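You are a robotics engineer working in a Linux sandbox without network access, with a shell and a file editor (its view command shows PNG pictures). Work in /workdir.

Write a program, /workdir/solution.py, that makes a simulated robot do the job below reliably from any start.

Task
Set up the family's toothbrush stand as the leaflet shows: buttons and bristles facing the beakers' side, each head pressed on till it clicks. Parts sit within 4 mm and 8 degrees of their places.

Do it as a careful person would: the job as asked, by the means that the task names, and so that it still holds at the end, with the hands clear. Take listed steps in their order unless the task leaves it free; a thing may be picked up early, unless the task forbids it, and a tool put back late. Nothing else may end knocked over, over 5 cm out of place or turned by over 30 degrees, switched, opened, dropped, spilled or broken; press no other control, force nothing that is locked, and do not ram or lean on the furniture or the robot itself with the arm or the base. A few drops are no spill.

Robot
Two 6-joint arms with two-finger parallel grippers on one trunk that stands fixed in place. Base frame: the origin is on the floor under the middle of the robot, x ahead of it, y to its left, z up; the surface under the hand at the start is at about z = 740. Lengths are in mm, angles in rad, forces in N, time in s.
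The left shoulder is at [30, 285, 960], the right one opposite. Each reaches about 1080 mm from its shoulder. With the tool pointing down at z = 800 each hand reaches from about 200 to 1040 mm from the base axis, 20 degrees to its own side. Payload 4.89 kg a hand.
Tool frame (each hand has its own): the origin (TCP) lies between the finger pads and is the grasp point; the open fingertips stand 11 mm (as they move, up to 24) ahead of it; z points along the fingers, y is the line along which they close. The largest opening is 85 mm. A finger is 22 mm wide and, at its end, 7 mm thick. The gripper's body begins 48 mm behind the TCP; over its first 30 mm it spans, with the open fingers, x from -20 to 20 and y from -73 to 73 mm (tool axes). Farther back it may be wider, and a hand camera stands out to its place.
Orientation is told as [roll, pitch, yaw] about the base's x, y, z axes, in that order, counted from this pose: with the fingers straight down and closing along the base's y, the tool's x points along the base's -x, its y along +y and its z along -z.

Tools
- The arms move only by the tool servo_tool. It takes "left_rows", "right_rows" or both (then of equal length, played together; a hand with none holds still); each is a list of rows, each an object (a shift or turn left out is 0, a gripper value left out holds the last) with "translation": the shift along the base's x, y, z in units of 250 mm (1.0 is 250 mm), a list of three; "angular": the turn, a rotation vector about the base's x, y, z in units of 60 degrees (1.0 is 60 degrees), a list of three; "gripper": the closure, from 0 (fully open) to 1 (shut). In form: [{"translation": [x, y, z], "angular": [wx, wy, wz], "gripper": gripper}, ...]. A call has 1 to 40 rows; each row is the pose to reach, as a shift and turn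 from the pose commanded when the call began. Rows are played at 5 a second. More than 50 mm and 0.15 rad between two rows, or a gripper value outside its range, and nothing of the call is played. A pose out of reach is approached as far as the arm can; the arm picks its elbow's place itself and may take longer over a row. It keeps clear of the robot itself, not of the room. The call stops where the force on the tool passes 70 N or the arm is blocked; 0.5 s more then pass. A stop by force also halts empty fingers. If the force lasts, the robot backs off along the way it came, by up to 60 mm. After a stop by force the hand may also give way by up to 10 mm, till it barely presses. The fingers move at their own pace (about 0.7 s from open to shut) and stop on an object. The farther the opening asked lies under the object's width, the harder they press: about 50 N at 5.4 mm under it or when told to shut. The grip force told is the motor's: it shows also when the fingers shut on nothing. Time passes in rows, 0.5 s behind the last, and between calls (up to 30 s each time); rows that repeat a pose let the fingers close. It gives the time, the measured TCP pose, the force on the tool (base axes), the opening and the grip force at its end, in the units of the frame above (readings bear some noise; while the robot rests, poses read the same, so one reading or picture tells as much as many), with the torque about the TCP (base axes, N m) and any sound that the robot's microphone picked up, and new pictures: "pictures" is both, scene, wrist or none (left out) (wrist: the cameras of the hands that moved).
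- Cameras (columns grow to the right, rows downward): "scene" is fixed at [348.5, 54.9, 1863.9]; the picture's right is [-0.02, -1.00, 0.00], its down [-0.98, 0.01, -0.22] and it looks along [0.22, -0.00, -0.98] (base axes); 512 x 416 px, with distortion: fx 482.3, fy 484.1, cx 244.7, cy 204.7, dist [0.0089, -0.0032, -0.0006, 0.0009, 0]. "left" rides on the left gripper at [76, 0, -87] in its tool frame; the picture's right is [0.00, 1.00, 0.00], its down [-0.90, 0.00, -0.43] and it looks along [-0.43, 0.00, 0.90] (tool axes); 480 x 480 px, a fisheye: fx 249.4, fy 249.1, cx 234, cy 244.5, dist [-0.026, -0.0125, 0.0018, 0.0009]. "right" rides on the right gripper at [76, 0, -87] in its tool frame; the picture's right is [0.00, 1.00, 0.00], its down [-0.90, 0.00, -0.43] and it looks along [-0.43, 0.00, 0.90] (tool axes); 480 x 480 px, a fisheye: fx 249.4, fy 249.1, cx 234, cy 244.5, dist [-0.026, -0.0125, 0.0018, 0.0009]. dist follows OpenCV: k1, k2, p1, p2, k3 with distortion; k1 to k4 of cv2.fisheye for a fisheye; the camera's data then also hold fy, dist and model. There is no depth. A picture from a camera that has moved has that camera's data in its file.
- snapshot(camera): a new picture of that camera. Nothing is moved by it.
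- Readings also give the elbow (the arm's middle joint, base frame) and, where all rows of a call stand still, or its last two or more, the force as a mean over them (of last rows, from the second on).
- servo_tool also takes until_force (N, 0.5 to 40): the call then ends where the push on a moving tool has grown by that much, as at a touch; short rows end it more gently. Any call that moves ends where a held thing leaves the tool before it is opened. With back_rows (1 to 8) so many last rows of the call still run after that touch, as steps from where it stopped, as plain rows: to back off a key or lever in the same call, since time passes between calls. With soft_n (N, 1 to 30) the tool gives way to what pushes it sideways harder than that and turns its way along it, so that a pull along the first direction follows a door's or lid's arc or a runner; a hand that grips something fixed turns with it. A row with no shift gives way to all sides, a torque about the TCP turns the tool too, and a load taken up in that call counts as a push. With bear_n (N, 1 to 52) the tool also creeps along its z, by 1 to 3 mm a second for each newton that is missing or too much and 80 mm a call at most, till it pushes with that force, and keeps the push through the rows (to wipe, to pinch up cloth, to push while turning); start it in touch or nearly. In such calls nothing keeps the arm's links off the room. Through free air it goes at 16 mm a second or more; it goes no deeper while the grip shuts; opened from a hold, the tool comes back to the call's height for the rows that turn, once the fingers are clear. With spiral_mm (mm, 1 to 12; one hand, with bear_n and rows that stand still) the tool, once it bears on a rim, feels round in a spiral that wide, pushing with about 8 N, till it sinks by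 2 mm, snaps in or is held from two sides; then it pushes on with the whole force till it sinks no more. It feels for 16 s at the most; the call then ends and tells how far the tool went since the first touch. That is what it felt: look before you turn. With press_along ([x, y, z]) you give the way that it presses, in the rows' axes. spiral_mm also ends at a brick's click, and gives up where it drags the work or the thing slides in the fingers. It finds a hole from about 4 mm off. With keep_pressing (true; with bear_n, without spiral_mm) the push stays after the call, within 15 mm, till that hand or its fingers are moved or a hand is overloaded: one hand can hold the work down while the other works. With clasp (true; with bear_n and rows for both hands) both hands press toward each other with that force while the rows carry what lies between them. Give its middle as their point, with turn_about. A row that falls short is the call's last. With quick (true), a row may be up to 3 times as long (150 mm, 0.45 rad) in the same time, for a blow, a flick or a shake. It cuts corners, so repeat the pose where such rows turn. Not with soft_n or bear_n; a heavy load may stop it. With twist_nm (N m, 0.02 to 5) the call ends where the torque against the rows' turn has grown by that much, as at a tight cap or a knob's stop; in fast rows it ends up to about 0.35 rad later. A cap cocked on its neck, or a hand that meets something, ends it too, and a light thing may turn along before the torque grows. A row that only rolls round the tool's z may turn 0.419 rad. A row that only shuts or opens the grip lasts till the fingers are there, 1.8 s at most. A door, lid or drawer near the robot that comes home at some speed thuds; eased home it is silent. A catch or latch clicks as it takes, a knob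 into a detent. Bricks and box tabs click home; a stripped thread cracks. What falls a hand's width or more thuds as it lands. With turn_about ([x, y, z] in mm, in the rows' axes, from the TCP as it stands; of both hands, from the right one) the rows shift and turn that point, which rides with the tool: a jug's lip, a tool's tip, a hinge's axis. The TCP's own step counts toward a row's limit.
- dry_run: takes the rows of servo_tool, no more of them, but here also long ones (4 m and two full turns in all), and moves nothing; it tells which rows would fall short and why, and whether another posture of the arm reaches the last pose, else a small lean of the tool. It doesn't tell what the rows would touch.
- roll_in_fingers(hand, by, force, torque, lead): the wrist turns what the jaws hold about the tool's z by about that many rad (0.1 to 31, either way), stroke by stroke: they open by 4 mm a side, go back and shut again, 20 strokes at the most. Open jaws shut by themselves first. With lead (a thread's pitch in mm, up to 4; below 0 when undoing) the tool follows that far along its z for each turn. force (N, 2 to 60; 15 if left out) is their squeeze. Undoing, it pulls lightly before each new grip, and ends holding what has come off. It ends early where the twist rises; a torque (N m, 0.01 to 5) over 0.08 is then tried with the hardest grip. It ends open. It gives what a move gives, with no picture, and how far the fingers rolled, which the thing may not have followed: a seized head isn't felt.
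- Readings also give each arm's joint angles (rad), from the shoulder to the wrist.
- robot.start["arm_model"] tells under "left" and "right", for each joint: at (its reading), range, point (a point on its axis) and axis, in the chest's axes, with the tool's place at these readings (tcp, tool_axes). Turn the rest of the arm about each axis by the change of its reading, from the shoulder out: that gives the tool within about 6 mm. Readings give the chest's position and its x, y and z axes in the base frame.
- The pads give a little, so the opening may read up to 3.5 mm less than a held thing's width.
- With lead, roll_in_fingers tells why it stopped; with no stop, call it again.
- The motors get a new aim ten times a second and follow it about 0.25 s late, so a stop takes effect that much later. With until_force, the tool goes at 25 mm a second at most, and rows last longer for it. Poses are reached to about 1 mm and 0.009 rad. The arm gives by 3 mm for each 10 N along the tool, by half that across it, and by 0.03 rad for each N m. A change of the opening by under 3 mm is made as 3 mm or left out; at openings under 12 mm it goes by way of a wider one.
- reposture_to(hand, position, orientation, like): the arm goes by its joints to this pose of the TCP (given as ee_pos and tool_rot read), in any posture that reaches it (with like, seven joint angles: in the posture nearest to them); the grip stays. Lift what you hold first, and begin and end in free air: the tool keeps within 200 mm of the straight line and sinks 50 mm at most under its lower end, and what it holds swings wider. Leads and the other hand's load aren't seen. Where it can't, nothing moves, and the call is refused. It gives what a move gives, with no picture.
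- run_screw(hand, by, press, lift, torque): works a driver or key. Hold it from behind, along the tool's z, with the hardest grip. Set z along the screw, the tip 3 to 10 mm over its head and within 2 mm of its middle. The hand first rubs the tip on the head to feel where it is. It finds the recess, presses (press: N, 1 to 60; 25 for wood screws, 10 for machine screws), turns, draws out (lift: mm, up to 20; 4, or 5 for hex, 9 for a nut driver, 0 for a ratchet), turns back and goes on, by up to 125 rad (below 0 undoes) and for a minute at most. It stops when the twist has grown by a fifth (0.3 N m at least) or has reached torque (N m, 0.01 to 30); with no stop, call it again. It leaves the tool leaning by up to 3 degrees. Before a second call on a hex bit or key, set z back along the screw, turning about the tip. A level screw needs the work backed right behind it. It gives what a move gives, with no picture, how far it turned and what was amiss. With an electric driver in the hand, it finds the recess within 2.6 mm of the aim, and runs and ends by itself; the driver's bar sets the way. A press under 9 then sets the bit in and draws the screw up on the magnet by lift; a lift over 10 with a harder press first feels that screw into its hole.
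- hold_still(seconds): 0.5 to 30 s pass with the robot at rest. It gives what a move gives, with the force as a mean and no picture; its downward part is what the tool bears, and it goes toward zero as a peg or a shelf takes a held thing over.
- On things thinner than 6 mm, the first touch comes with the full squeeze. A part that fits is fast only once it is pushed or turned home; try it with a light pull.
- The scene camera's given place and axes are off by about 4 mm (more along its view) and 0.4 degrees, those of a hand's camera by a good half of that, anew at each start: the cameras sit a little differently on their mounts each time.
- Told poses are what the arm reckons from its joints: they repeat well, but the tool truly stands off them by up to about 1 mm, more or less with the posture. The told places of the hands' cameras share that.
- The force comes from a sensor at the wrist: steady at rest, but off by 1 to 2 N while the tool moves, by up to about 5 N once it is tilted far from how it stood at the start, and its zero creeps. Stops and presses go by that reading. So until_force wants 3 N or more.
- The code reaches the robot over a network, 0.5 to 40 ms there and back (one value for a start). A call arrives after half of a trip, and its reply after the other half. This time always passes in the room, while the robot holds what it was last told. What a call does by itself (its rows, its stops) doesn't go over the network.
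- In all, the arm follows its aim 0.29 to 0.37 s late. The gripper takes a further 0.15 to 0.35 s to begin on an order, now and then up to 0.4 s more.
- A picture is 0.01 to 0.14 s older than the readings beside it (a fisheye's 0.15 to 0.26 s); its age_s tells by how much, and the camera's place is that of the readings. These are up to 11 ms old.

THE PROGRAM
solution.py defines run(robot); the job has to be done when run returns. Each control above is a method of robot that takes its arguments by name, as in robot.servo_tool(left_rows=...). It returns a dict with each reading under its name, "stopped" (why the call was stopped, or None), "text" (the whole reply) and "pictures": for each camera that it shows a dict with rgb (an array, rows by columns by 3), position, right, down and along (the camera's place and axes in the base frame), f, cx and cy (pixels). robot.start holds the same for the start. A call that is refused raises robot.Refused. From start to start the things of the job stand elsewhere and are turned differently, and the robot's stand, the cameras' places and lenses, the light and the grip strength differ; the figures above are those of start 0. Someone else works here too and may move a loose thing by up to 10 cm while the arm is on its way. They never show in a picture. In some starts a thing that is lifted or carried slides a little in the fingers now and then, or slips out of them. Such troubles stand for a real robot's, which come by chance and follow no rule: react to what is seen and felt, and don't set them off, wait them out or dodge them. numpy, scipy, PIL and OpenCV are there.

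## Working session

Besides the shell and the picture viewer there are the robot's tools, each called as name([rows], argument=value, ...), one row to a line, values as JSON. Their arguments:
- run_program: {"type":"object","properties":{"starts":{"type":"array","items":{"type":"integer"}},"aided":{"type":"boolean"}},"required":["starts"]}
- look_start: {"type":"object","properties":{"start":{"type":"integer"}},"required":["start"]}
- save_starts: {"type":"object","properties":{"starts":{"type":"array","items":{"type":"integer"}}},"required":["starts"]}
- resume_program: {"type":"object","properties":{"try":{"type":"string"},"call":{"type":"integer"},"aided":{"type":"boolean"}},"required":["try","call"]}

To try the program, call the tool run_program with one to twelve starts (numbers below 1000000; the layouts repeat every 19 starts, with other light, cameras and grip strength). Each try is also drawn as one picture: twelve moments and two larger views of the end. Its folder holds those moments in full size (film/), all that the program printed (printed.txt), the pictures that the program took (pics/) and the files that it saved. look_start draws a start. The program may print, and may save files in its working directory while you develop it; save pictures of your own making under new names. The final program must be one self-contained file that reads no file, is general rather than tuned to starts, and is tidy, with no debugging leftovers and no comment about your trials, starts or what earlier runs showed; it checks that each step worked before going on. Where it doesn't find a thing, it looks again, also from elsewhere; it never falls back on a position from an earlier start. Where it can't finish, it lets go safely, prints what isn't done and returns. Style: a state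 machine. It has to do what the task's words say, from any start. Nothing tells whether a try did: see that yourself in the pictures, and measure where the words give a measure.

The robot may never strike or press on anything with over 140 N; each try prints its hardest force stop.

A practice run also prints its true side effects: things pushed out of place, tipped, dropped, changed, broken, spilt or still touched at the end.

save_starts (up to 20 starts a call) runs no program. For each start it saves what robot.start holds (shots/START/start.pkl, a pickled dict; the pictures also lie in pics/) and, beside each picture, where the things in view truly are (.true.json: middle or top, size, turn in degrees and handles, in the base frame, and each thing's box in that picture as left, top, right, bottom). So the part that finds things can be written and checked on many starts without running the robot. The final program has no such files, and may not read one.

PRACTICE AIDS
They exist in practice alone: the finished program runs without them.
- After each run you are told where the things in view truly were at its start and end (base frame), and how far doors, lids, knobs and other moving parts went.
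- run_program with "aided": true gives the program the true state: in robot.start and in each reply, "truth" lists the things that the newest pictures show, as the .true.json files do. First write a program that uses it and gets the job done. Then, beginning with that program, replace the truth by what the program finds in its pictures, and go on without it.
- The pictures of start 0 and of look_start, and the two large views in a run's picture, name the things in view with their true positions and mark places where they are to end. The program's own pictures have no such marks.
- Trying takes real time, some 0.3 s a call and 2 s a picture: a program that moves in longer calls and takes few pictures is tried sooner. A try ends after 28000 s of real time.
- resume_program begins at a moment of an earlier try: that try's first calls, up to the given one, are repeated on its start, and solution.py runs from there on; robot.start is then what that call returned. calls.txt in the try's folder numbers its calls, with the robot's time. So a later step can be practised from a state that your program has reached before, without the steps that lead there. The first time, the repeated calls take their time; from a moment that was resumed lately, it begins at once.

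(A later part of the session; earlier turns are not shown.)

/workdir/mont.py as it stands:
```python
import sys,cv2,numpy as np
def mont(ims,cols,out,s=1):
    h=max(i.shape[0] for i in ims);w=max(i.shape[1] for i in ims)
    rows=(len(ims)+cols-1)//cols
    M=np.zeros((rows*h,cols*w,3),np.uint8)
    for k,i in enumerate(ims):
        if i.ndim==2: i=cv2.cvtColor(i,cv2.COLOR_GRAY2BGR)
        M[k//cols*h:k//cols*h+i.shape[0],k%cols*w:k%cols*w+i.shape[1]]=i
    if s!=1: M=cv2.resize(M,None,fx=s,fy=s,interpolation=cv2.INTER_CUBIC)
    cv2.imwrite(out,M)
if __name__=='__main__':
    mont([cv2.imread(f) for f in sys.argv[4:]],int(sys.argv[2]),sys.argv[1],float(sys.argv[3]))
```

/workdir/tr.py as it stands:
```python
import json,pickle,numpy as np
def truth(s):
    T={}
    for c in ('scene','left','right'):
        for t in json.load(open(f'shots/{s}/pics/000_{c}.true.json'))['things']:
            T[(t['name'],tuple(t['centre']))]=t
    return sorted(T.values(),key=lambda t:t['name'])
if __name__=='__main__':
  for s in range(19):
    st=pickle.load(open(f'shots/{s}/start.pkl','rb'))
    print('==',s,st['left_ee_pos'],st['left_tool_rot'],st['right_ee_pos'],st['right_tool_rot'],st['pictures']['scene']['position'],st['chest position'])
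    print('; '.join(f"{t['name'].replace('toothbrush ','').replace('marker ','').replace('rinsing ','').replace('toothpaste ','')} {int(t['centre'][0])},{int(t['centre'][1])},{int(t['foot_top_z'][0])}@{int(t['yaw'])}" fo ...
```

```bash
cd /workdir && ls -la . src && wc -l src/*.py && cat dev.py && cat src/geometry.py
```

```text
.:
total 280
drwxr-xr-x  8 agent agent  4096 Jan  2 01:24 .
drwxr-xr-x 22 root  root   4096 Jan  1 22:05 ..
-rw-r--r--  1 agent agent  3060 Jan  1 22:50 base.py
-rw-r--r--  1 agent agent  9318 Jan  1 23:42 cal.pkl
-rw-r--r--  1 agent agent  1751 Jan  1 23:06 col.py
-rw-r--r--  1 agent agent  1430 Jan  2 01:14 dev.py
-rw-r--r--  1 agent agent  3362 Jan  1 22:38 fit1.py
-rw-r--r--  1 agent agent   280 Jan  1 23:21 h.py
-rw-r--r--  1 agent agent  2557 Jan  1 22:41 kin.py
-rw-r--r--  1 agent agent   667 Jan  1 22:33 lf.py
-rw-r--r--  1 agent agent   578 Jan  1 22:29 mont.py
-rw-r--r--  1 agent agent   929 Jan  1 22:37 ortho.py
-rw-r--r--  1 agent agent  1373 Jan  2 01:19 p1.py
-rw-r--r--  1 agent agent   714 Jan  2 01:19 p2.py
-rw-r--r--  1 agent agent   764 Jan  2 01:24 p3.py
drwxr-xr-x  2 agent agent  4096 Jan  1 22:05 pics
drwxr-xr-x 29 agent agent  4096 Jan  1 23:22 runs
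-rw-r--r--  1 agent agent   914 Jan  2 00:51 s1.py
-rw-r--r--  1 agent agent  2134 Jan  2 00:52 s2.py
-rw-r--r--  1 agent agent   466 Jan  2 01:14 s3.py
-rw-r--r--  1 agent agent  3465 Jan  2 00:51 sf.py
-rw-r--r--  1 agent agent   847 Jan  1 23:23 sh.py
drwxr-xr-x 21 agent agent  4096 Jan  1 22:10 shots
-rw-r--r--  1 agent agent  4767 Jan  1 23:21 solution.py
drwxr-xr-x  2 agent agent  4096 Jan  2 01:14 src
drwxr-xr-x  3 agent agent  4096 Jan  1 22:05 start0
-rw-r--r--  1 agent agent  4109 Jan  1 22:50 t1.py
-rw-r--r--  1 agent agent  5527 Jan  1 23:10 t2.py
-rw-r--r--  1 agent agent  1707 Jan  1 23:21 t3.py
-rw-r--r--  1 agent agent   767 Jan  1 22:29 tr.py
drwxr-xr-x  2 agent agent  4096 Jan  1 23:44 v
-rw-r--r--  1 agent agent   822 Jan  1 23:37 w1.py
-rw-r--r--  1 agent agent   983 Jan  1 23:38 w2.py
-rw-r--r--  1 agent agent   177 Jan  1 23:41 w3.py
-rw-r--r--  1 agent agent   833 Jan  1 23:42 w4.py
-rw-r--r--  1 agent agent   483 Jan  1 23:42 w5.py
-rw-r--r--  1 agent agent   673 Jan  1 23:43 w6.py
-rw-r--r--  1 agent agent  1647 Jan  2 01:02 w7.py
-rw-r--r--  1 agent agent   885 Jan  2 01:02 w8.py
-rw-r--r--  1 agent agent   840 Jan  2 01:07 w9.py
-rw-r--r--  1 agent agent 91467 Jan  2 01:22 worlds.pkl
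-rw-r--r--  1 agent agent   516 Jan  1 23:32 x1.py

src:
total 84
drwxr-xr-x 2 agent agent  4096 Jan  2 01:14 .
drwxr-xr-x 8 agent agent  4096 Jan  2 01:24 ..
-rw-r--r-- 1 agent agent 11250 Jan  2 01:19 geometry.py
-rw-r--r-- 1 agent agent 13368 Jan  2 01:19 job.py
-rw-r--r-- 1 agent agent  4298 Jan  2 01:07 motion.py
-rw-r--r-- 1 agent agent 11381 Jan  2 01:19 planning.py
-rw-r--r-- 1 agent agent 24869 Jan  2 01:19 vision.py
  268 src/geometry.py
  259 src/job.py
   90 src/motion.py
  238 src/planning.py
  475 src/vision.py
 1330 total
"""load the src modules into one namespace for offline tests"""
import json,glob,pickle,time,sys,os
log=print
for _m in ('geometry','vision','planning','motion','job','machine'):
    if os.path.exists(f'/workdir/src/{_m}.py'): exec(compile(open(f'/workdir/src/{_m}.py').read(),f'src/{_m}.py','exec'))
from mont import mont
from tr import truth
np.set_printoptions(precision=2,suppress=True,linewidth=200)
class FakeHand:
    def __init__(s,gap=85): s.gap=gap;s.mount=CAMERA_MOUNT.copy()
def pic(f):
    f=f.replace('.png','');p=json.load(open(f+'.json'));p['rgb']=cv2.imread(f+'.png')[...,::-1].copy();return p
def view(f,hand,gap=85):
    hand.gap=gap;v=View(pic(f),hand);v.raw=cv2.imread(f.replace('.png','')+'.png');v.file=f;return v
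def overlay(v,items,s=4,crop=None,blocks=(),reach=2,size=60):
    """items: (thing,T); green = edge found within .9px, red = not"""
    im=cv2.resize(v.raw,None,fx=s,fy=s,interpolation=cv2.INTER_CUBIC)
    for t,T in items:
        P,_,off,ok=measure_edges(t,T,v,blocks,reach)
        for q,o,k in zip(v.project(P),off,ok):
            cv2.circle(im,tuple(np.round((q+.5)*s-.5).astype(int).tolist()),1,(0,255,0) if k and abs(o)<.9 else (0,0,255),-1)
    if crop is not None:
        c=np.clip(v.project(np.array(crop,float)),size,480-size).astype(int);im=im[(c[1]-size)*s:(c[1]+size)*s,(c[0]-size)*s:(c[0]+size)*s]
    return im
def sdir(s): return f'runs/{"010" if s<12 else "011"}_start{s}'
"""Sets up the toothbrush stand as its leaflet shows, with the two hand cameras as the only eyes.

Lengths are in mm and angles in rad. A pose is a 4 x 4 matrix. A part's frame has its origin in the
middle of its foot, z up and its front (button, bristles, the stand's beaker side) towards -y.
"""
import collections
import functools
import itertools
from dataclasses import dataclass, field
from enum import Enum, auto

import cv2
import numpy as np
from scipy.ndimage import minimum_filter1d
from scipy.spatial.transform import Rotation

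# ---------------------------------------------------------------- poses

TABLE = 740.0
DEG = np.pi / 180
FAR = 120.0
UP = np.array([0.0, 0.0, 1.0])
DOWN = np.diag([-1.0, 1.0, -1.0, 1.0])


def pose(x=0.0, y=0.0, z=0.0, yaw=0.0):
    c, s = np.cos(yaw), np.sin(yaw)
    return np.array([[c, -s, 0, x], [s, c, 0, y], [0, 0, 1, z], [0, 0, 0, 1.0]])


def turn(x=0.0, y=0.0, z=0.0):
    """The pose that turns by this rotation vector."""
    T = np.eye(4)
    T[:3, :3] = Rotation.from_rotvec([x, y, z]).as_matrix()
    return T


def inverse(T):
    out = np.eye(4)
    out[:3, :3] = T[:3, :3].T
    out[:3, 3] = -T[:3, 3] @ T[:3, :3]
    return out


def apply(T, points):
    """Points carried by one pose, or by each of a stack of poses."""
    points = np.asarray(points, float)
    if points.ndim == 1:
        return T[..., :3, :3] @ points + T[..., :3, 3]
    return points @ np.swapaxes(T[..., :3, :3], -1, -2) + T[..., None, :3, 3]


def shifted(T, by):
    return pose(*by) @ T


def yaw_of(T):
    return np.arctan2(T[1, 0] - T[0, 1], T[0, 0] + T[1, 1])


def tilt_of(T):
    return np.arccos(np.clip(T[2, 2], -1, 1))


def wrap(angle, period=2 * np.pi):
    return (angle + period / 2) % period - period / 2


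def norm(v):
    return np.linalg.norm(v, axis=-1)


def unit(v):
    return v / (norm(v)[..., None] + 1e-12)


def ramp(value, zero, one):
    return np.clip((value - zero) / (one - zero), 0, 1)


# ---------------------------------------------------------------- shapes

def outline(half_x, half_y, radius, count=32):
    """Points round a rectangle with rounded corners."""
    angle = (np.arange(count) + 0.5) * 2 * np.pi / count
    way = np.c_[np.cos(angle), np.sin(angle)]
    return np.sign(way) * [half_x - radius, half_y - radius] + way * radius


def loft(*sections, frame=np.eye(4)):
    """The corners of a convex piece; a section is (z, radius) or (z, half x, half y, radius)."""
    rings = [np.c_[outline(*(s[1:] if len(s) == 4 else s[1:] * 3)), np.full(32, s[0])] for s in sections]
    return apply(frame, np.array(rings).reshape(-1, 3)).reshape(len(sections), 32, 3)


def block(half_x, half_y, low, high, radius=0.0, frame=np.eye(4)):
    """A bounding block with rounded upright edges: its middle's pose and its measures."""
    return frame @ pose(z=(low + high) / 2), np.array([half_x, half_y, (high - low) / 2, radius], float)


def block_distance(blocks, points):
    """How far each point lies outside the nearest block (below 0: inside); only counts up to FAR."""
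    points = np.asarray(points, np.float32)
    nearest = np.full(points.shape[:-1], FAR, np.float32)
    if not points.size:
        return nearest
    low, high = points.reshape(-1, 3).min(0), points.reshape(-1, 3).max(0)
    for T, size in blocks:
        middle, half = T[:3, 3], np.abs(T[:3, :3]) @ size[:3]
        if (np.maximum(low - middle, middle - high) - half).max() > FAR:
            continue
        x, y, z, radius = size.tolist()
        q = np.abs((points - middle.astype(np.float32)) @ T[:3, :3].astype(np.float32))
        a, b, c = q[..., 0] - (x - radius), q[..., 1] - (y - radius), q[..., 2] - z
        side = np.sqrt(np.maximum(a, 0) ** 2 + np.maximum(b, 0) ** 2) + np.minimum(np.maximum(a, b), 0) - radius
        whole = np.sqrt(np.maximum(side, 0) ** 2 + np.maximum(c, 0) ** 2) + np.minimum(np.maximum(side, c), 0)
        nearest = np.minimum(nearest, whole)
    return nearest


def hidden_by(blocks, eye, points, margin=0.0):
    """Which points have one of the blocks between them and the eye."""
    hidden = np.zeros(points.shape[:-1], bool)
    if not len(blocks) or not points.size:
        return hidden
    sight = points.reshape(-1, 3).mean(0) - eye
    spread = norm(points - eye - sight).max()
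    middles = np.array([T[:3, 3] for T, _ in blocks]) - eye
    aside = norm(middles - np.clip(middles @ sight / (sight @ sight), 0, 1)[:, None] * sight)
    near = aside < spread + margin + norm(np.array([size[:3] for _, size in blocks]))
    for T, size in itertools.compress(blocks, near):
        start = (eye - T[:3, 3]) @ T[:3, :3]
        way = (points - eye) @ T[:3, :3] + 1e-9
        half = size[:3] + [margin, margin, 0]
        first, second = (-half - start) / way, (half - start) / way
        enter, leave = np.minimum(first, second).max(-1), np.maximum(first, second).min(-1)
        hidden |= (enter < leave) & (enter < 0.998) & (leave > 0)
    return hidden


@dataclass(eq=False)
class Shape:
    """What a kind of thing looks like (convex pieces), the room it takes and how it can lie."""
    pieces: list                # (colour, corners); colour None is the thing's own
    blocks: list
    symmetry: int               # equal looks in one turn about z; 0 for round things
    rests: list = field(default_factory=list)   # poses on the table other than upright
    marks: list = field(default_factory=list)   # flat patches: (colour, frame, (half x, half y, radius))

    def __post_init__(self):
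        self.corners = np.vstack([piece.reshape(-1, 3) for _, piece in self.pieces])
        self.height = self.corners[:, 2].max()
        self.middle = np.array([0, 0, self.height / 2])


HANDLE_LENGTH, HANDLE_SHOULDER = 159.0, 130.0
RING_HEIGHT, HEAD_LENGTH, COVER_HEIGHT = 9.0, 69.0, 27.5
STAND_TOP, HOLE_FLOOR, RECESS_FLOOR, PEG_FOOT, PEG_TOP = 30.0, 8.0, 23.0, 28.0, 41.0
SOCKETS = {"pink": (-105.0, 38.0), "blue": (-45.0, 38.0), "green": (15.0, 38.0)}
BEAKER_HOLES = {"purple": (-103.0, -30.0), "teal": (-28.0, -30.0)}
TUBE_HOLE, RECESS = (100.0, 38.0), (88.0, -30.0)
PEGS = [(70.0, -25.0), (106.0, -25.0)]
RACK_TOP, RACK_PEGS = 14.0, [-92.0, -46.0, 0.0, 46.0, 92.0]
FRONT = turn(x=90 * DEG)                        # its z points to the front
FACE = pose(z=62) @ FRONT                       # a head's round face
LEAFLET_FACE = turn(x=-28 * DEG)
TABLE_HALF = np.array([350.0, 675.0])
WALL_GAP, SHELF_DEPTH, SHELF_HEIGHT = 100.0, 340.0, 680.0


def lying(height, roll=0.0, pitch=90 * DEG):
    return pose(z=height) @ turn(y=pitch) @ pose(yaw=roll)


def hole(x, y, *size):
    return "hole", pose(x, y, STAND_TOP), size


STAND = Shape(
    [("white", loft((0, 145, 68, 6), (STAND_TOP, 145, 68, 6)))], [block(145, 68, 0, STAND_TOP, 6)], 1,
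    marks=[hole(x, y, 14.5, 12.5, 0.5) for x, y in SOCKETS.values()] + [hole(x, 17, 5, 5, 5) for x, _ in SOCKETS.values()]
    + [hole(x, y, 25.5, 25.5, 25.5) for x, y in BEAKER_HOLES.values()]
    + [hole(*TUBE_HOLE, 14.5, 14.5, 14.5), hole(*RECESS, 38, 21, 0.5)])
RACK = Shape([("wood", loft((0, 115, 22, 1), (RACK_TOP, 115, 22, 1)))], [block(115, 22, 0, RACK_TOP)], 2)
HANDLE = Shape(
    [(None, loft((0, 12, 10, 6.5), (3, 14, 12, 8), (102, 14, 12, 8), (HANDLE_SHOULDER, 9, 9, 9)))],
    [block(14, 12, 0, 112, 8), block(12, 11, 112, HANDLE_SHOULDER, 9), block(3, 3, HANDLE_SHOULDER, HANDLE_LENGTH, 3)],
    1, [lying(height, k * 90 * DEG) for k, height in enumerate((14, 12, 14, 12))],
    [("button", pose(0, -12.5, 88.5) @ FRONT, (5.5, 6, 5.5)), ("button", pose(0, -12.2, 62) @ FRONT, (1.9, 11, 0.1))])
RING = Shape([(None, loft((0, 8.3), (RING_HEIGHT, 8.3)))], [block(8.3, 8.3, 0, RING_HEIGHT, 8.3)], 0, [lying(8.3)])
HEAD = Shape(
    [("pale", loft((0, 6.6), (23, 6.6), (34, 4.8))), ("pale", loft((34, 4.8), (56, 3.8))),
     ("pale", loft((-3.6, 7), (3.9, 7), frame=FACE)), ("bristle", loft((3.9, 6.1), (12.3, 6.1), frame=FACE))],
    [block(6.6, 6.6, 0, 30, 6.6), block(5, 5, 30, 56, 5), block(7, 7, -4, 12.5, 7, FACE)],
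    1, [lying(7, k * 90 * DEG) for k in (0, 1, 2)])
COVER = Shape([("yellow", loft((0, 10.6, 12, 4.5), (COVER_HEIGHT, 10.6, 12, 4.5)))],
              [block(10.6, 12, 0, COVER_HEIGHT, 4)], 2, [lying(10.6), lying(12, 90 * DEG)])
HOOD = Shape([("glass", loft((0, 37, 20, 2), (78, 37, 20, 2)))], [block(37, 20, 0, 78, 2)], 2,
             [lying(37), lying(20, 90 * DEG)], [("glass", pose(z=78), (37, 20, 2))])
BEAKER = Shape([(None, loft((0, 23.2), (79.5, 27)))], [block(25, 25, 0, 40, 25), block(27, 27, 40, 80, 27)], 0,
               [lying(23, pitch=87 * DEG)])
TUBE = Shape(
    [("red", loft((29, 15.3), (83, 19.7, 9, 9))), ("pale", loft((83, 19.7, 9, 9), (132, 24.4, 1.4, 1.4))),
     ("pale", loft((0, 13.6), (27, 13.6)))],
    [block(14, 14, 0, 26, 14), block(18, 15, 26, 62, 14), block(21, 11, 62, 95, 9), block(24, 7, 95, 132, 4)],
    2, [lying(16, 90 * DEG, 96 * DEG)])
LEAFLET = Shape([("white", loft((0, 211, 0.5, 0.5), (301, 211, 0.5, 0.5), frame=LEAFLET_FACE))],
                [block(212, 110, -20, 302, 0, LEAFLET_FACE @ pose(y=109))], 1)


@dataclass(eq=False)
class Thing:
    name: str
    shape: Shape
    colour: str = None
    local: np.ndarray = None    # its pose on its base, None while it is not found
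    base: "Thing" = None        # what it stands in; None for the table

    @property
    def found(self):
        return self.local is not None and (self.base is None or self.base.found)

    @property
    def pose(self):
        return self.local if self.base is None else self.base.pose @ self.local

    def put(self, T, base=None):
        self.base = base
        self.local = T if base is None or T is None else inverse(base.pose) @ T

    @property
    def pieces(self):
        return [(colour or self.colour, corners) for colour, corners in self.shape.pieces]

    def blocks(self, T=None):
        T = self.pose if T is None else T
        return [(T @ frame, size) for frame, size in self.shape.blocks]


# ---------------------------------------------------------------- the gripper

CAMERA_MOUNT = np.array([[0, -0.9026, -0.4305, 76.2], [1, 0, 0, 0], [0, -0.4305, 0.9026, -87.3], [0, 0, 0, 1.0]])
FULL_GAP = 85.0


def fingertip(gap):
    """How far the fingertips stand ahead of the TCP."""
    return np.sqrt(57.5 ** 2 - (gap / 2 - 5.7) ** 2) - 33.3


def finger_links(gap):
    """One finger as bars in the tool's y-z plane: (from, to, half thickness, half width)."""
    inner, tip = gap / 2, fingertip(gap)
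    joint = np.array([inner + 7.5, tip - 44.2])
    heel = joint + [18, -6.5]
    swing = np.arctan2(37, 44) - np.arctan2(joint[0] - 13.2, joint[1] + 77.5)
    knuckle = np.array([30.6, -83.5]) + pose(yaw=swing)[:2, :2] @ [31.5, -4.1]
    return [((inner + 3.75, tip - 3.75), (inner + 3.75, tip - 33.75), 3.75, 11),
            ((inner + 9.5, tip - 22), joint + [1.5, 0], 4.5, 9),
            (joint, heel, 5.5, 9), (heel, knuckle, 6, 11), (knuckle, (30.6, -83.5), 6.5, 11),
            (joint, (13.2, -77.5), 6, 20)]


def hand_bars(gap):
    """Both fingers and the palm."""
    bars = [((side * a[0], a[1]), (side * b[0], b[1]), thick, wide)
            for a, b, thick, wide in finger_links(gap) for side in (1, -1)]
    return bars + [((-22, -58), (22, -58), 10, 20), ((-30, -74), (30, -74), 12, 24)]
```

```bash
cd /workdir && cat src/vision.py
```

```text
# ---------------------------------------------------------------- pictures

# colour: (hue, hue tolerance in degrees, saturation where it begins and where it is sure)
HUES = {"pink": (-14, 16, 0.14, 0.3), "red": (3, 10, 0.35, 0.55), "wood": (36, 12, 0.14, 0.26),
        "yellow": (50, 14, 0.25, 0.45), "green": (130, 26, 0.12, 0.26), "teal": (180, 15, 0.25, 0.45),
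        "blue": (212, 16, 0.22, 0.4), "bristle": (216, 22, 0.12, 0.3), "purple": (274, 24, 0.15, 0.3)}


class View:
    """One picture of a hand camera: its geometry, and its colours measured against the table's grey."""

    def __init__(self, picture, hand):
        told = np.eye(4)
        told[:3, :3] = Rotation.from_matrix(np.array([picture[k] for k in ("right", "down", "along")]).T).as_matrix()
        told[:3, 3] = picture["position"]
        self.hand = hand
        self.tool = told @ inverse(CAMERA_MOUNT)
        self.focal = np.array([picture["f"], picture.get("fy", picture["f"])])
        self.centre = np.array([picture["cx"], picture["cy"]])
        self.lens = np.r_[np.array(picture["dist"])[3::-1], 1.0]
        self.open = self._open_pixels(picture["rgb"], hand.gap)
        self.rgb = np.ascontiguousarray(picture["rgb"])
        self.grey = self._table_grey(self.rgb)
        self._maps = {}

    @property
    def camera(self):
        return self.tool @ self.hand.mount

    @property
    def eye(self):
        return self.camera[:3, 3]

    def project(self, points):
        camera = self.camera
        q = (points - camera[:3, 3]) @ camera[:3, :3]
        off = np.hypot(q[..., 0], q[..., 1]) + 1e-9
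        angle = np.minimum(np.arctan2(off, q[..., 2]), 1.6)
        return q[..., :2] * (angle * np.polyval(self.lens, angle ** 2) / off)[..., None] * self.focal + self.centre

    def on_level(self, pixels, z):
        """Where the pixels' rays meet the level z."""
        q = (np.asarray(pixels, float) - self.centre) / self.focal
        angle = bent = norm(q) + 1e-9
        for _ in range(6):
            angle = bent / np.polyval(self.lens, angle ** 2)
        ray = np.concatenate([q * (np.sin(angle) / bent)[..., None], np.cos(angle)[..., None]], -1)
        ray = ray @ self.camera[:3, :3].T
        return self.eye + ray * ((z - self.eye[2]) / np.minimum(ray[..., 2], -1e-3))[..., None]

    @staticmethod
    def sample(image, pixels):
        flat = np.asarray(pixels, np.float32).reshape(-1, 2)
        rows = np.resize(flat, (len(flat) // 1024 + 1, 1024, 2))
        values = cv2.remap(image, rows, None, cv2.INTER_LINEAR).reshape((-1,) + image.shape[2:])
        return values[:len(flat)].reshape(pixels.shape[:-1] + image.shape[2:])

    def shows(self, colour, pixels):
        return self.sample(self.map(colour), pixels) / np.float32(255)

    def is_open(self, pixels):
        return self.sample(self.open, pixels) == 255

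    def _open_pixels(self, rgb, gap):
        """255 where the picture shows the room: inside the lens' circle and beside the gripper."""
        mask = np.zeros(rgb.shape[:2], np.uint8)
        cv2.circle(mask, (rgb.shape[1] // 2, rgb.shape[0] // 2), int(self.focal[0]), 255, -1)
        for a, b, thick, wide in hand_bars(gap) + [((-42, -100), (42, -100), 22, 34)]:
            a, b = np.array(a), np.array(b)
            along = unit(b - a) * thick
            across = np.array([-along[1], along[0]])
            stops = np.linspace(a - along, b + along, 4)
            for ends in zip(stops, stops[1:]):
                corners = [(x, *(end + side * across)) for end in ends for side in (1, -1) for x in (wide, 0, -wide)]
                pixels = self.project(apply(self.tool, corners))
                cv2.fillConvexPoly(mask, cv2.convexHull(np.round(pixels).astype(np.int32)), 0)
        return cv2.erode(mask, np.ones((5, 5), np.uint8), borderValue=0)

    def _table_grey(self, rgb):
        v, u = np.mgrid[2:rgb.shape[0]:4, 2:rgb.shape[1]:4]
        spots = self.on_level(np.stack([u, v], -1), TABLE)
        usable = self.open[v, u] > 0
        near = usable & (np.abs(spots[..., 0] - 760) < 300) & (np.abs(spots[..., 1] - 50) < 620)
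        colours = rgb[v, u][near if near.sum() > 600 else usable].astype(float) + 1
        dull = colours[colours.min(1) > 0.7 * colours.max(1)]
        level = dull.mean(1)
        dark = np.percentile(level, 20)
        return np.median(dull[(level > 0.8 * dark) & (level < 1.45 * dark)], 0).astype(np.float32)

    def map(self, colour):
        """How much each pixel is of that colour, from 0 to 255."""
        if colour not in self._maps:
            self._maps[colour] = (255 * self._measure(colour)).astype(np.uint8)
        return self._maps[colour]

    def _measure(self, colour):
        smooth = cv2.GaussianBlur(self.rgb / self.grey, (0, 0), 1.2 if colour == "glass" else 0.6)
        hue, saturation, value = cv2.split(cv2.cvtColor(smooth, cv2.COLOR_RGB2HSV))
        grey = ramp(saturation, 0.27, 0.17)
        if colour == "white":
            return grey * ramp(value, 1.3, 1.75)
        if colour == "pale":
            return grey * ramp(value, 1.05, 1.45)
        if colour == "bright":
            return grey * ramp(value, 1.55, 1.85)
        if colour == "table":
            return ramp(saturation, 0.22, 0.14) * ramp(value, 1.55, 1.3) * ramp(value, 0.35, 0.5)
        if colour == "glass":
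            tint = (smooth[..., 2] + 0.5 * smooth[..., 1] - 1.5 * smooth[..., 0]) / (value + 0.05)
            return ramp(tint, 0.04, 0.14) * ramp(saturation, 0.42, 0.3) * ramp(np.abs(wrap(hue - 203, 360)), 55, 35)
        middle, tolerance, weak, strong = HUES[colour]
        in_hue = ramp(np.abs(wrap(hue - middle, 360)), 1.5 * tolerance, tolerance)
        return in_hue * ramp(saturation, weak, strong) * ramp(value, 0.15, 0.3)

    def sees(self, points, blocks=(), margin=1.0):
        return self.is_open(self.project(points)) & ~hidden_by(blocks, self.eye, points, margin)


# ---------------------------------------------------------------- fitting a thing's edges

def silhouette(thing, T, view):
    """Points along the edges that the view should show: (colour, points, outward directions) for each piece."""
    eye = apply(inverse(T), view.eye)
    ahead = unit(thing.shape.middle - eye)
    right = unit(np.cross(ahead, [0.3, 0.5, 0.8]))
    axes = np.array([right, np.cross(ahead, right), ahead]).T

    def flat(points):
        q = (points - eye) @ axes
        return (100 * q[:, :2] / q[:, 2:]).astype(np.float32)

    def along(loop, spacing):
        steps = np.roll(loop, -1, 0) - loop
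        ends = np.cumsum(norm(steps))
        marks = np.arange(spacing / 2, ends[-1], spacing)
        k = np.searchsorted(ends, marks)
        return loop[k] + steps[k] - unit(steps[k]) * (ends[k] - marks)[:, None], unit(steps[k])

    spacing = max(norm(thing.shape.middle - eye) / 110, 1.0)
    corners = [piece.reshape(-1, 3) for _, piece in thing.pieces]
    loops = [c[cv2.convexHull(flat(c), returnPoints=False)[:, 0]] for c in corners]
    edges = []
    for (colour, _), loop in zip(thing.pieces, loops):
        points, tangents = along(loop, spacing)
        outward = unit(np.cross(tangents, points - eye))
        outward *= np.sign(np.sum(outward * (points - loop.mean(0)), 1))[:, None]
        keep = np.ones(len(points), bool)
        for (other_colour, _), other in zip(thing.pieces, loops):
            if other is not loop and (other_colour == colour or norm(other.mean(0) - eye) < norm(loop.mean(0) - eye)):
                border = flat(other)
                keep &= [cv2.pointPolygonTest(border, tuple(q), False) < 0 for q in flat(points + outward).tolist()]
        edges.append((colour, points[keep], outward[keep]))
    for colour, frame, size in thing.shape.marks:
        if unit(eye - frame[:3, 3]) @ frame[:3, 2] > 0.25:
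            points, tangents = along(apply(frame, np.c_[outline(*size), np.zeros(32)]), spacing * 0.7)
            outward = unit(np.cross(tangents, points - eye))
            outward *= np.sign(np.sum(outward * (points - frame[:3, 3]), 1))[:, None]
            edges.append((colour, points, -outward if colour == "hole" else outward))
    return [(colour, apply(T, points), outward @ T[:3, :3].T) for colour, points, outward in edges]


def find_edges(view, colour, pixels, normals, reach):
    """How far along each normal the colour ends (pixels), and whether such an edge is there."""
    steps = np.arange(-reach - 3, reach + 3.01, 0.5)
    lines = pixels[:, None] + normals[:, None] * steps[:, None]
    rgb = view.sample(view.rgb, lines) / view.grey
    if colour in ("white", "hole", "button"):
        signal = 2 * np.log(rgb.min(-1) + 0.3)
        fall = signal[:, 4:-8] - signal[:, 8:-4]
        if colour != "button":
            fall *= view.shows("pale", lines)[:, 2:-10]
    else:
        signal = rgb @ [-12, 4, 8] if colour == "glass" else view.shows(colour, lines)
        fall = signal[:, 3:-9] - signal[:, 9:-3]
        change = norm(rgb[:, 4:-8] - rgb[:, 8:-4])
        fall = fall * (0.6 + 0.4 * change / (change.max(1, keepdims=True) + 1e-6))
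    best = np.argmax(fall * (1 - 0.4 * (steps[6:-6] / reach) ** 2), 1)
    rows = np.arange(len(best))
    window = rgb[rows[:, None], best[:, None] + np.arange(2, 11)]
    inside, outside = window[:, :2].mean(1), window[:, -2:].mean(1)
    step = inside - outside
    share = np.einsum("kij,kj->ki", window[:, 2:-2] - outside[:, None], step) / (np.sum(step ** 2, 1)[:, None] + 1e-6)
    offset = steps[best + 6] - 1.25 + 0.5 * np.clip(share, -0.1, 1.1).sum(1)
    return offset, (fall[rows, best] > 0.3) & view.is_open(pixels + normals * offset[:, None])


def measure_edges(thing, T, view, blocks, reach):
    """For the visible edge points: where they are, pixels moved for each mm, the edge's offset, and if it was found."""
    out = []
    for colour, points, outward in silhouette(thing, T, view):
        seen = view.sees(points, blocks)
        if seen.any():
            points, outward = points[seen], outward[seen]
            pixels = view.project(points)
            slopes = view.project(points[:, None] + 0.1 * np.eye(3)) - pixels[:, None]
            normals = unit(np.einsum("kij,ki->kj", np.linalg.pinv(slopes).transpose(0, 2, 1), outward))
            out.append((points, 10 * np.einsum("kij,kj->ki", slopes, normals),
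                        *find_edges(view, colour, pixels, normals, reach)))
    if not out:
        return np.zeros((0, 3)), np.zeros((0, 3)), np.zeros(0), np.zeros(0, bool)
    return [np.concatenate(column) for column in zip(*out)]


def motion_rows(points, slopes, frame):
    """Pixels that each edge moves for a shift along, and a turn about, the frame's axes."""
    return np.c_[slopes @ frame[:3, :3], np.cross(points - frame[:3, 3], slopes) @ frame[:3, :3]]


def nudge(frame, step):
    return frame @ pose(*step[:3]) @ turn(*step[3:6]) @ inverse(frame)


def robust_step(rows, offsets, spread, so_far, scale):
    """Least squares with outliers played down and a prior that holds the sum of steps near zero."""
    step = np.zeros(len(spread))
    for width in (4 * scale, 2 * scale, scale, scale):
        weights = 1 / (1 + ((offsets - rows @ step) / width) ** 2) / 0.6 ** 2
        normal = rows.T @ (rows * weights[:, None]) + np.diag(spread ** -2.0)
        step = np.linalg.solve(normal, rows.T @ (weights * offsets) - so_far / spread ** 2)
    return step


ON_TABLE = (8, 8, 1e-3, 1e-5, 1e-5, 0.3)


@dataclass
class Fit:
    pose: np.ndarray
    share: float        # of the edge points in view, those that lie on an edge of the picture
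    count: int
    closeness: float = 0.0      # like share, but each point counts by how near it lies

    @property
    def good(self):
        return self.share > 0.5 and self.count >= 12


def fit(thing, T, views, blocks=(), spread=ON_TABLE, reach=5.0, frame=None):
    """Moves the pose till the thing's edges lie on the pictures'; spread is the leeway along and about the frame's axes."""
    spread = np.r_[spread, 0.25]
    total = np.zeros(7)
    frame = pose(*apply(T, thing.shape.middle)) if frame is None else frame
    for radius in [reach] * 2 + [r for r in (6.0, 3.0) if r < reach] + [1.5] * 2:
        now = nudge(frame, total) @ T
        points, slopes, offsets, found = map(np.concatenate, zip(*[
            measure_edges(thing, now, view, blocks, radius) for view in views]))
        rows = np.c_[motion_rows(points, slopes, frame), np.ones(len(points))]
        offsets = offsets - total[6]
        step = robust_step(rows[found], offsets[found], spread, total, max(0.4, radius / 5))
        total += step
    misses = np.where(found, np.abs(offsets - rows @ step), np.inf)
    on_edge, expected = int(np.sum(misses < 0.9)), max(len(found), 1)
    return Fit(nudge(frame, total) @ T, on_edge / expected, on_edge, np.sum(1 / (1 + (misses / 0.5) ** 2)) / expected)


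def calibrate(hand, stand, views, blocks):
    """Finds how the hand's camera truly sits, from views of the stand with the hand turned differently."""
    T, mount = stand.pose, hand.mount
    spread = np.array([8, 8, 1e-3, 1e-5, 1e-5, 0.1, 4, 4, 4, 0.01, 0.01, 0.01, 0.25])
    total = np.zeros(13)
    for radius in (6, 6, 4, 2.5, 1.5, 1.5):
        rows, offsets, expected = [], [], 0
        for view in views:
            points, slopes, offset, found = measure_edges(stand, nudge(T, total) @ T, view, blocks, radius)
            rows.append(np.c_[motion_rows(points, slopes, T), -motion_rows(points, slopes, view.camera),
                              np.ones(len(points))][found])
            offsets.append(offset[found] - total[12])
            expected += len(points)
        rows, offsets = np.vstack(rows), np.concatenate(offsets)
        step = robust_step(rows, offsets, spread, total, max(0.4, radius / 5))
        total += step
        hand.mount = nudge(mount, total[6:]) @ mount
    on_edge = int(np.sum(np.abs(offsets - rows @ step) < 0.9))
    return Fit(nudge(T, total) @ T, on_edge / max(expected, 1), on_edge)


# ---------------------------------------------------------------- looking for a thing

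def probes(thing):
    """Points (colour, inside, outside) that should, and should not, show each of the thing's colours."""
    shape = thing.shape
    groups = {}
    for colour, piece in thing.pieces:
        rings = np.concatenate([np.linspace(a, b, int(norm(b.mean(0) - a.mean(0)) / 14) + 2)[:-1] + (b - a) / 50
                                for a, b in zip(piece, piece[1:])] + [piece[-1:]])[:, ::4]
        if shape in (STAND, RACK):
            half = piece[-1].max(0)
            grid = np.array(list(itertools.product(np.linspace(-1, 1, 21), np.linspace(-1, 1, 7 if shape is STAND else 2))))
            inside = np.c_[grid * (half[:2] - 6), np.full(len(grid), half[2])]
            rim = np.linspace(-1, 1, 9)
            rim = np.array([(a, b) for side in (1, -1) for t in rim for a, b in ((side, t), (t, side))])
            inside = np.vstack([inside, np.c_[rim * (half[:2] - 6), np.full(len(rim), half[2])]])
            outside = np.c_[rim * (half[:2] + 10), np.full(len(rim), half[2] / 2)]
            for _, frame, size in shape.marks:
                inside = inside[(np.abs(inside[:, :2] - frame[:2, 3]) > np.add(size[:2], 2)).any(1)]
                if 14 < size[0] < 30:
                    outside = np.vstack([outside, apply(frame, np.c_[outline(*size, 8) / 2, np.zeros(8)])])
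        else:
            middle = piece.mean((0, 1))
            inside = (middle + (rings - middle) * 0.75).reshape(-1, 3)
            outside = (rings + 7 * unit(rings - rings.mean(1, keepdims=True))).reshape(-1, 3)
        groups.setdefault(colour, []).append((inside, outside))
    return [(colour, *map(np.vstack, zip(*group))) for colour, group in groups.items()]


def support(thing, poses, views, blocks=()):
    """For each pose: how well the pictures bear it out (about 0.5 where right), and in how many views' worth."""
    poses = np.asarray(poses)
    groups = probes(thing)
    score, amount = np.zeros(len(poses)), np.zeros(len(poses))
    for colour, inside, outside in groups:
        points = apply(poses, np.vstack([inside, outside]))
        sums = np.zeros((2, 2, len(poses)))
        for view in views:
            pixels = view.project(points)
            seen = view.is_open(pixels) & ~hidden_by(blocks, view.eye, points)
            for k, values in enumerate((seen * view.shows(colour, pixels), seen)):
                sums[k] += values[:, :len(inside)].mean(1), values[:, len(inside):].mean(1)
        means = sums[0] / (sums[1] + 0.05)
        score += (means[0] - means[1]) / len(groups)
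        amount += sums[1, 0] / len(groups)
    return score, amount


def grid_round(T, middle, reach, count, turns):
    """Poses near T on the table: shifted on a grid and turned about the upright through the middle."""
    x, y, _ = apply(T, middle)
    steps = np.linspace(-reach, reach, count)
    return np.array([pose(x + dx, y + dy, 0, a) @ pose(-x, -y) @ T for dx in steps for dy in steps for a in turns])


def face_forward(thing, T, views, blocks):
    """Turns a handle or a head about its axis till its button or its bristles lie where the pictures show them."""
    poses = np.array([T @ pose(yaw=a) for a in np.arange(0, 360, 5) * DEG])
    if thing.shape is HEAD:
        colour, spots = "bristle", [apply(FACE, [x, y, z]) for x, y in outline(4, 4, 4, 4) for z in (6, 10)]
    else:
        colour, spots = "own", [apply(frame, [0, y * size[1], 0]) for _, frame, size in HANDLE.marks for y in (-0.6, 0, 0.6)]
    points = apply(poses, spots)
    votes = np.zeros(len(poses))
    for view in views:
        facing = -np.sum(unit(view.eye - points[:, 0]) * poses[:, :3, 1], 1)
        weights = view.sees(points, blocks) * (200 / norm(view.eye - points)) ** 2
        if colour == "bristle":
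            votes += (weights * view.shows(colour, view.project(points))).mean(1)
        else:
            rgb = view.sample(view.rgb, view.project(points)) / view.grey
            whiteness = ramp(rgb.min(-1), 1.1, 1.6) * ramp(rgb.min(-1) / (rgb.max(-1) + 1e-3), 0.55, 0.75)
            votes += (weights * (whiteness - 0.04)).mean(1) * ramp(facing, 0.15, 0.5)
    votes = sum(np.roll(votes, k) * (4 - abs(k)) for k in range(-3, 4))
    return poses[votes.argmax()]


def search(thing, views, blocks, allowed, rests=(np.eye(4),)):
    """The best place on the table for the thing, from the pictures' blobs of its colour: (fit, support) or None."""
    shape = thing.shape
    colour, piece = max(thing.pieces, key=lambda entry: entry[0] != "pale")
    middle = piece.mean((0, 1))
    size = np.sort(np.ptp(piece.reshape(-1, 3), axis=0))
    guesses = []
    for rest in rests:
        upright = rest[2, 2] > 0.9
        period = 2 * np.pi / (max(shape.symmetry, 1) if upright else 1)
        turns = [0.0] if upright and shape in (RING, BEAKER, HANDLE) else np.arange(0, period, 15 * DEG)
        lift = apply(rest, middle)
        spots = []
        for view in views:
            _, _, stats, centres = cv2.connectedComponentsWithStats((view.map(colour) & view.open) >> 7)
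            found = view.on_level(centres[1:], TABLE + lift[2])
            area = stats[1:, cv2.CC_STAT_AREA] * (norm(found - view.eye) / view.focal[0]) ** 2
            keep = (area > 0.15 * size[0] * size[1]) & (area < 3 * size[1] * size[2]) & allowed(found)
            spots += list(found[keep & ~hidden_by(blocks, view.eye, found)])
        for _, spot in {tuple(np.round(s[:2] / 6)): s for s in spots}.items():
            poses = np.array([pose(spot[0], spot[1], TABLE, a) @ pose(-lift[0], -lift[1]) @ rest for a in turns])
            score, _ = support(thing, poses, views)
            guesses.append((score.max(), poses[score.argmax()], len(turns) > 1))
    best = None
    tried = []
    for _, T, turnable in sorted(guesses, key=lambda guess: -guess[0]):
        spot = apply(T, shape.middle)
        if len(tried) >= 3 + len(rests) or any(norm(spot - s) < 20 and abs(T[2, 3] - z) < 0.5 for s, z in tried):
            continue
        tried.append((spot, T[2, 3]))
        for reach in [r for r in (36, 14) if r < 0.2 * size[2]] + [8, 3]:
            poses = grid_round(T, middle, reach, 5, np.array([-1, 0, 1]) * min(reach, 10) * 0.6 * DEG if turnable else [0])
            T = poses[support(thing, poses, views, blocks)[0].argmax()]
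        variants = [T]
        if shape is COVER and T[2, 2] > 0.9:
            variants = [T @ pose(yaw=a * DEG) for a in (0, 45, 90, 135)]
        if shape is HANDLE and T[2, 2] > 0.9:
            variants = [face_forward(thing, fit(thing, T @ pose(yaw=a), views, blocks, (8, 8, *[1e-5] * 4), 4).pose,
                                     views, blocks) for a in (0, 90 * DEG)]
        for start in variants:
            result = fit(thing, start, views, blocks, reach=4)
            (score,), (amount,) = support(thing, [result.pose], views, blocks)
            merit = score / 3 + result.closeness
            if score > 0.22 and amount > 0.45 and result.share > 0.35 and (best is None or merit > best[1]):
                best = result, merit
    return best


# ---------------------------------------------------------------- the room

CELL = 4.0
CELLS = np.stack(np.meshgrid(np.arange(200, 1420, CELL), np.arange(-900, 900, CELL), [TABLE], indexing="ij"), -1)[:, :, 0]


def from_above(views, colour, height=0.0, blocks=()):
    """A level over the table: how much each cell is of the colour, on average over the views that see it."""
    cells = CELLS + UP * height
    seen = np.array([view.sees(cells, blocks) for view in views])
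    shown = np.array([view.shows(colour, view.project(cells)) for view in views]) * seen
    return (shown.sum(0) + 0.05) / (seen.sum(0) + 0.1)


def best_match(image, pattern, reach, yaws):
    """The pose on the table at which the image best fits pattern(x, y), a weight for each spot."""
    steps = np.arange(-reach, reach + 1, CELL)
    grid = np.stack(np.meshgrid(steps, steps, indexing="ij"), -1)
    matches = []
    for yaw in yaws:
        local = grid @ pose(yaw=yaw)[:2, :2]
        weights = pattern(local[..., 0], local[..., 1]).astype(np.float32)
        score = cv2.filter2D(image.astype(np.float32), -1, weights, borderType=cv2.BORDER_CONSTANT)
        cell = np.unravel_index(score.argmax(), score.shape)
        matches.append((score[cell] / np.abs(weights).sum(), pose(*CELLS[cell], yaw)))
    return max(matches, key=lambda match: match[0])


def table_pattern(x, y):
    beyond = np.maximum(np.abs(x) - TABLE_HALF[0], np.abs(y) - TABLE_HALF[1])
    return -np.clip(beyond / CELL, -1, 1) * (np.abs(beyond) < 24)


def leaflet_pattern(x, y):
    beyond = np.maximum(np.abs(x) - 210, -y)
    return np.clip(beyond / CELL, -1, 1) * (beyond < 30) * (y < 70) * np.where(beyond < 0, 0.5, 1)


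class Room:
    """The table with the walls and the shelf round it, the leaflet, and whatever else stands on the table."""

    def __init__(self, views):
        self.bare = from_above(views, "table") - 0.5
        self.sureness, self.table = best_match(self.bare, table_pattern, 720, np.arange(-8, 8.1, 0.5) * DEG)
        depth, width = TABLE_HALF
        self.walls = [block(100, 2000, -TABLE, 2000, 0, self.table @ pose(x=depth + 100)),
                      block(2000, 100, -TABLE, 2000, 0, self.table @ pose(y=-width - WALL_GAP - 100)),
                      block(SHELF_DEPTH, 2000, SHELF_HEIGHT, 2000, 0, self.table @ pose(x=depth))]
        self.leaflet = Thing("leaflet", LEAFLET)
        self.clutter = []

    def on_table(self, points, margin=5.0):
        return (np.abs(apply(inverse(self.table), points)[..., :2]) < TABLE_HALF - margin).all(-1)

    def find_leaflet(self, views, blocks):
        image = self.bare * self.on_table(CELLS) * (block_distance(blocks, CELLS) > 15)
        score, T = best_match(image, leaflet_pattern, 280, np.arange(-135, -44, 1.5) * DEG)
        if score > 0.2:
            self.leaflet.put(fit(self.leaflet, T, views, blocks, (8, 8, 1e-3, 1e-5, 1e-5, 0.03)).pose)

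    def find_clutter(self, views, blocks):
        """Puts a tall block over each bright patch that hides the table and is none of the known things."""
        bright = (from_above(views, "bright", 70, self.blocks) > 0.5) & (self.bare < -0.1)
        patches = bright & self.on_table(CELLS, 30) & (block_distance(blocks, CELLS) > 25)
        count, labels = cv2.connectedComponents(cv2.dilate(patches.astype(np.uint8), np.ones((5, 5), np.uint8)))
        for label in range(1, count):
            cells = CELLS[(labels == label) & patches]
            if len(cells) * CELL ** 2 > 500:
                (x, y), size, angle = cv2.minAreaRect(cells[:, :2].astype(np.float32))
                self.clutter.append(block(*(np.array(size) / 2 + 35), 0, 200, 20, pose(x, y, TABLE, angle * DEG)))

    @property
    def blocks(self):
        return self.clutter + (self.leaflet.blocks() if self.leaflet.found else [])
```

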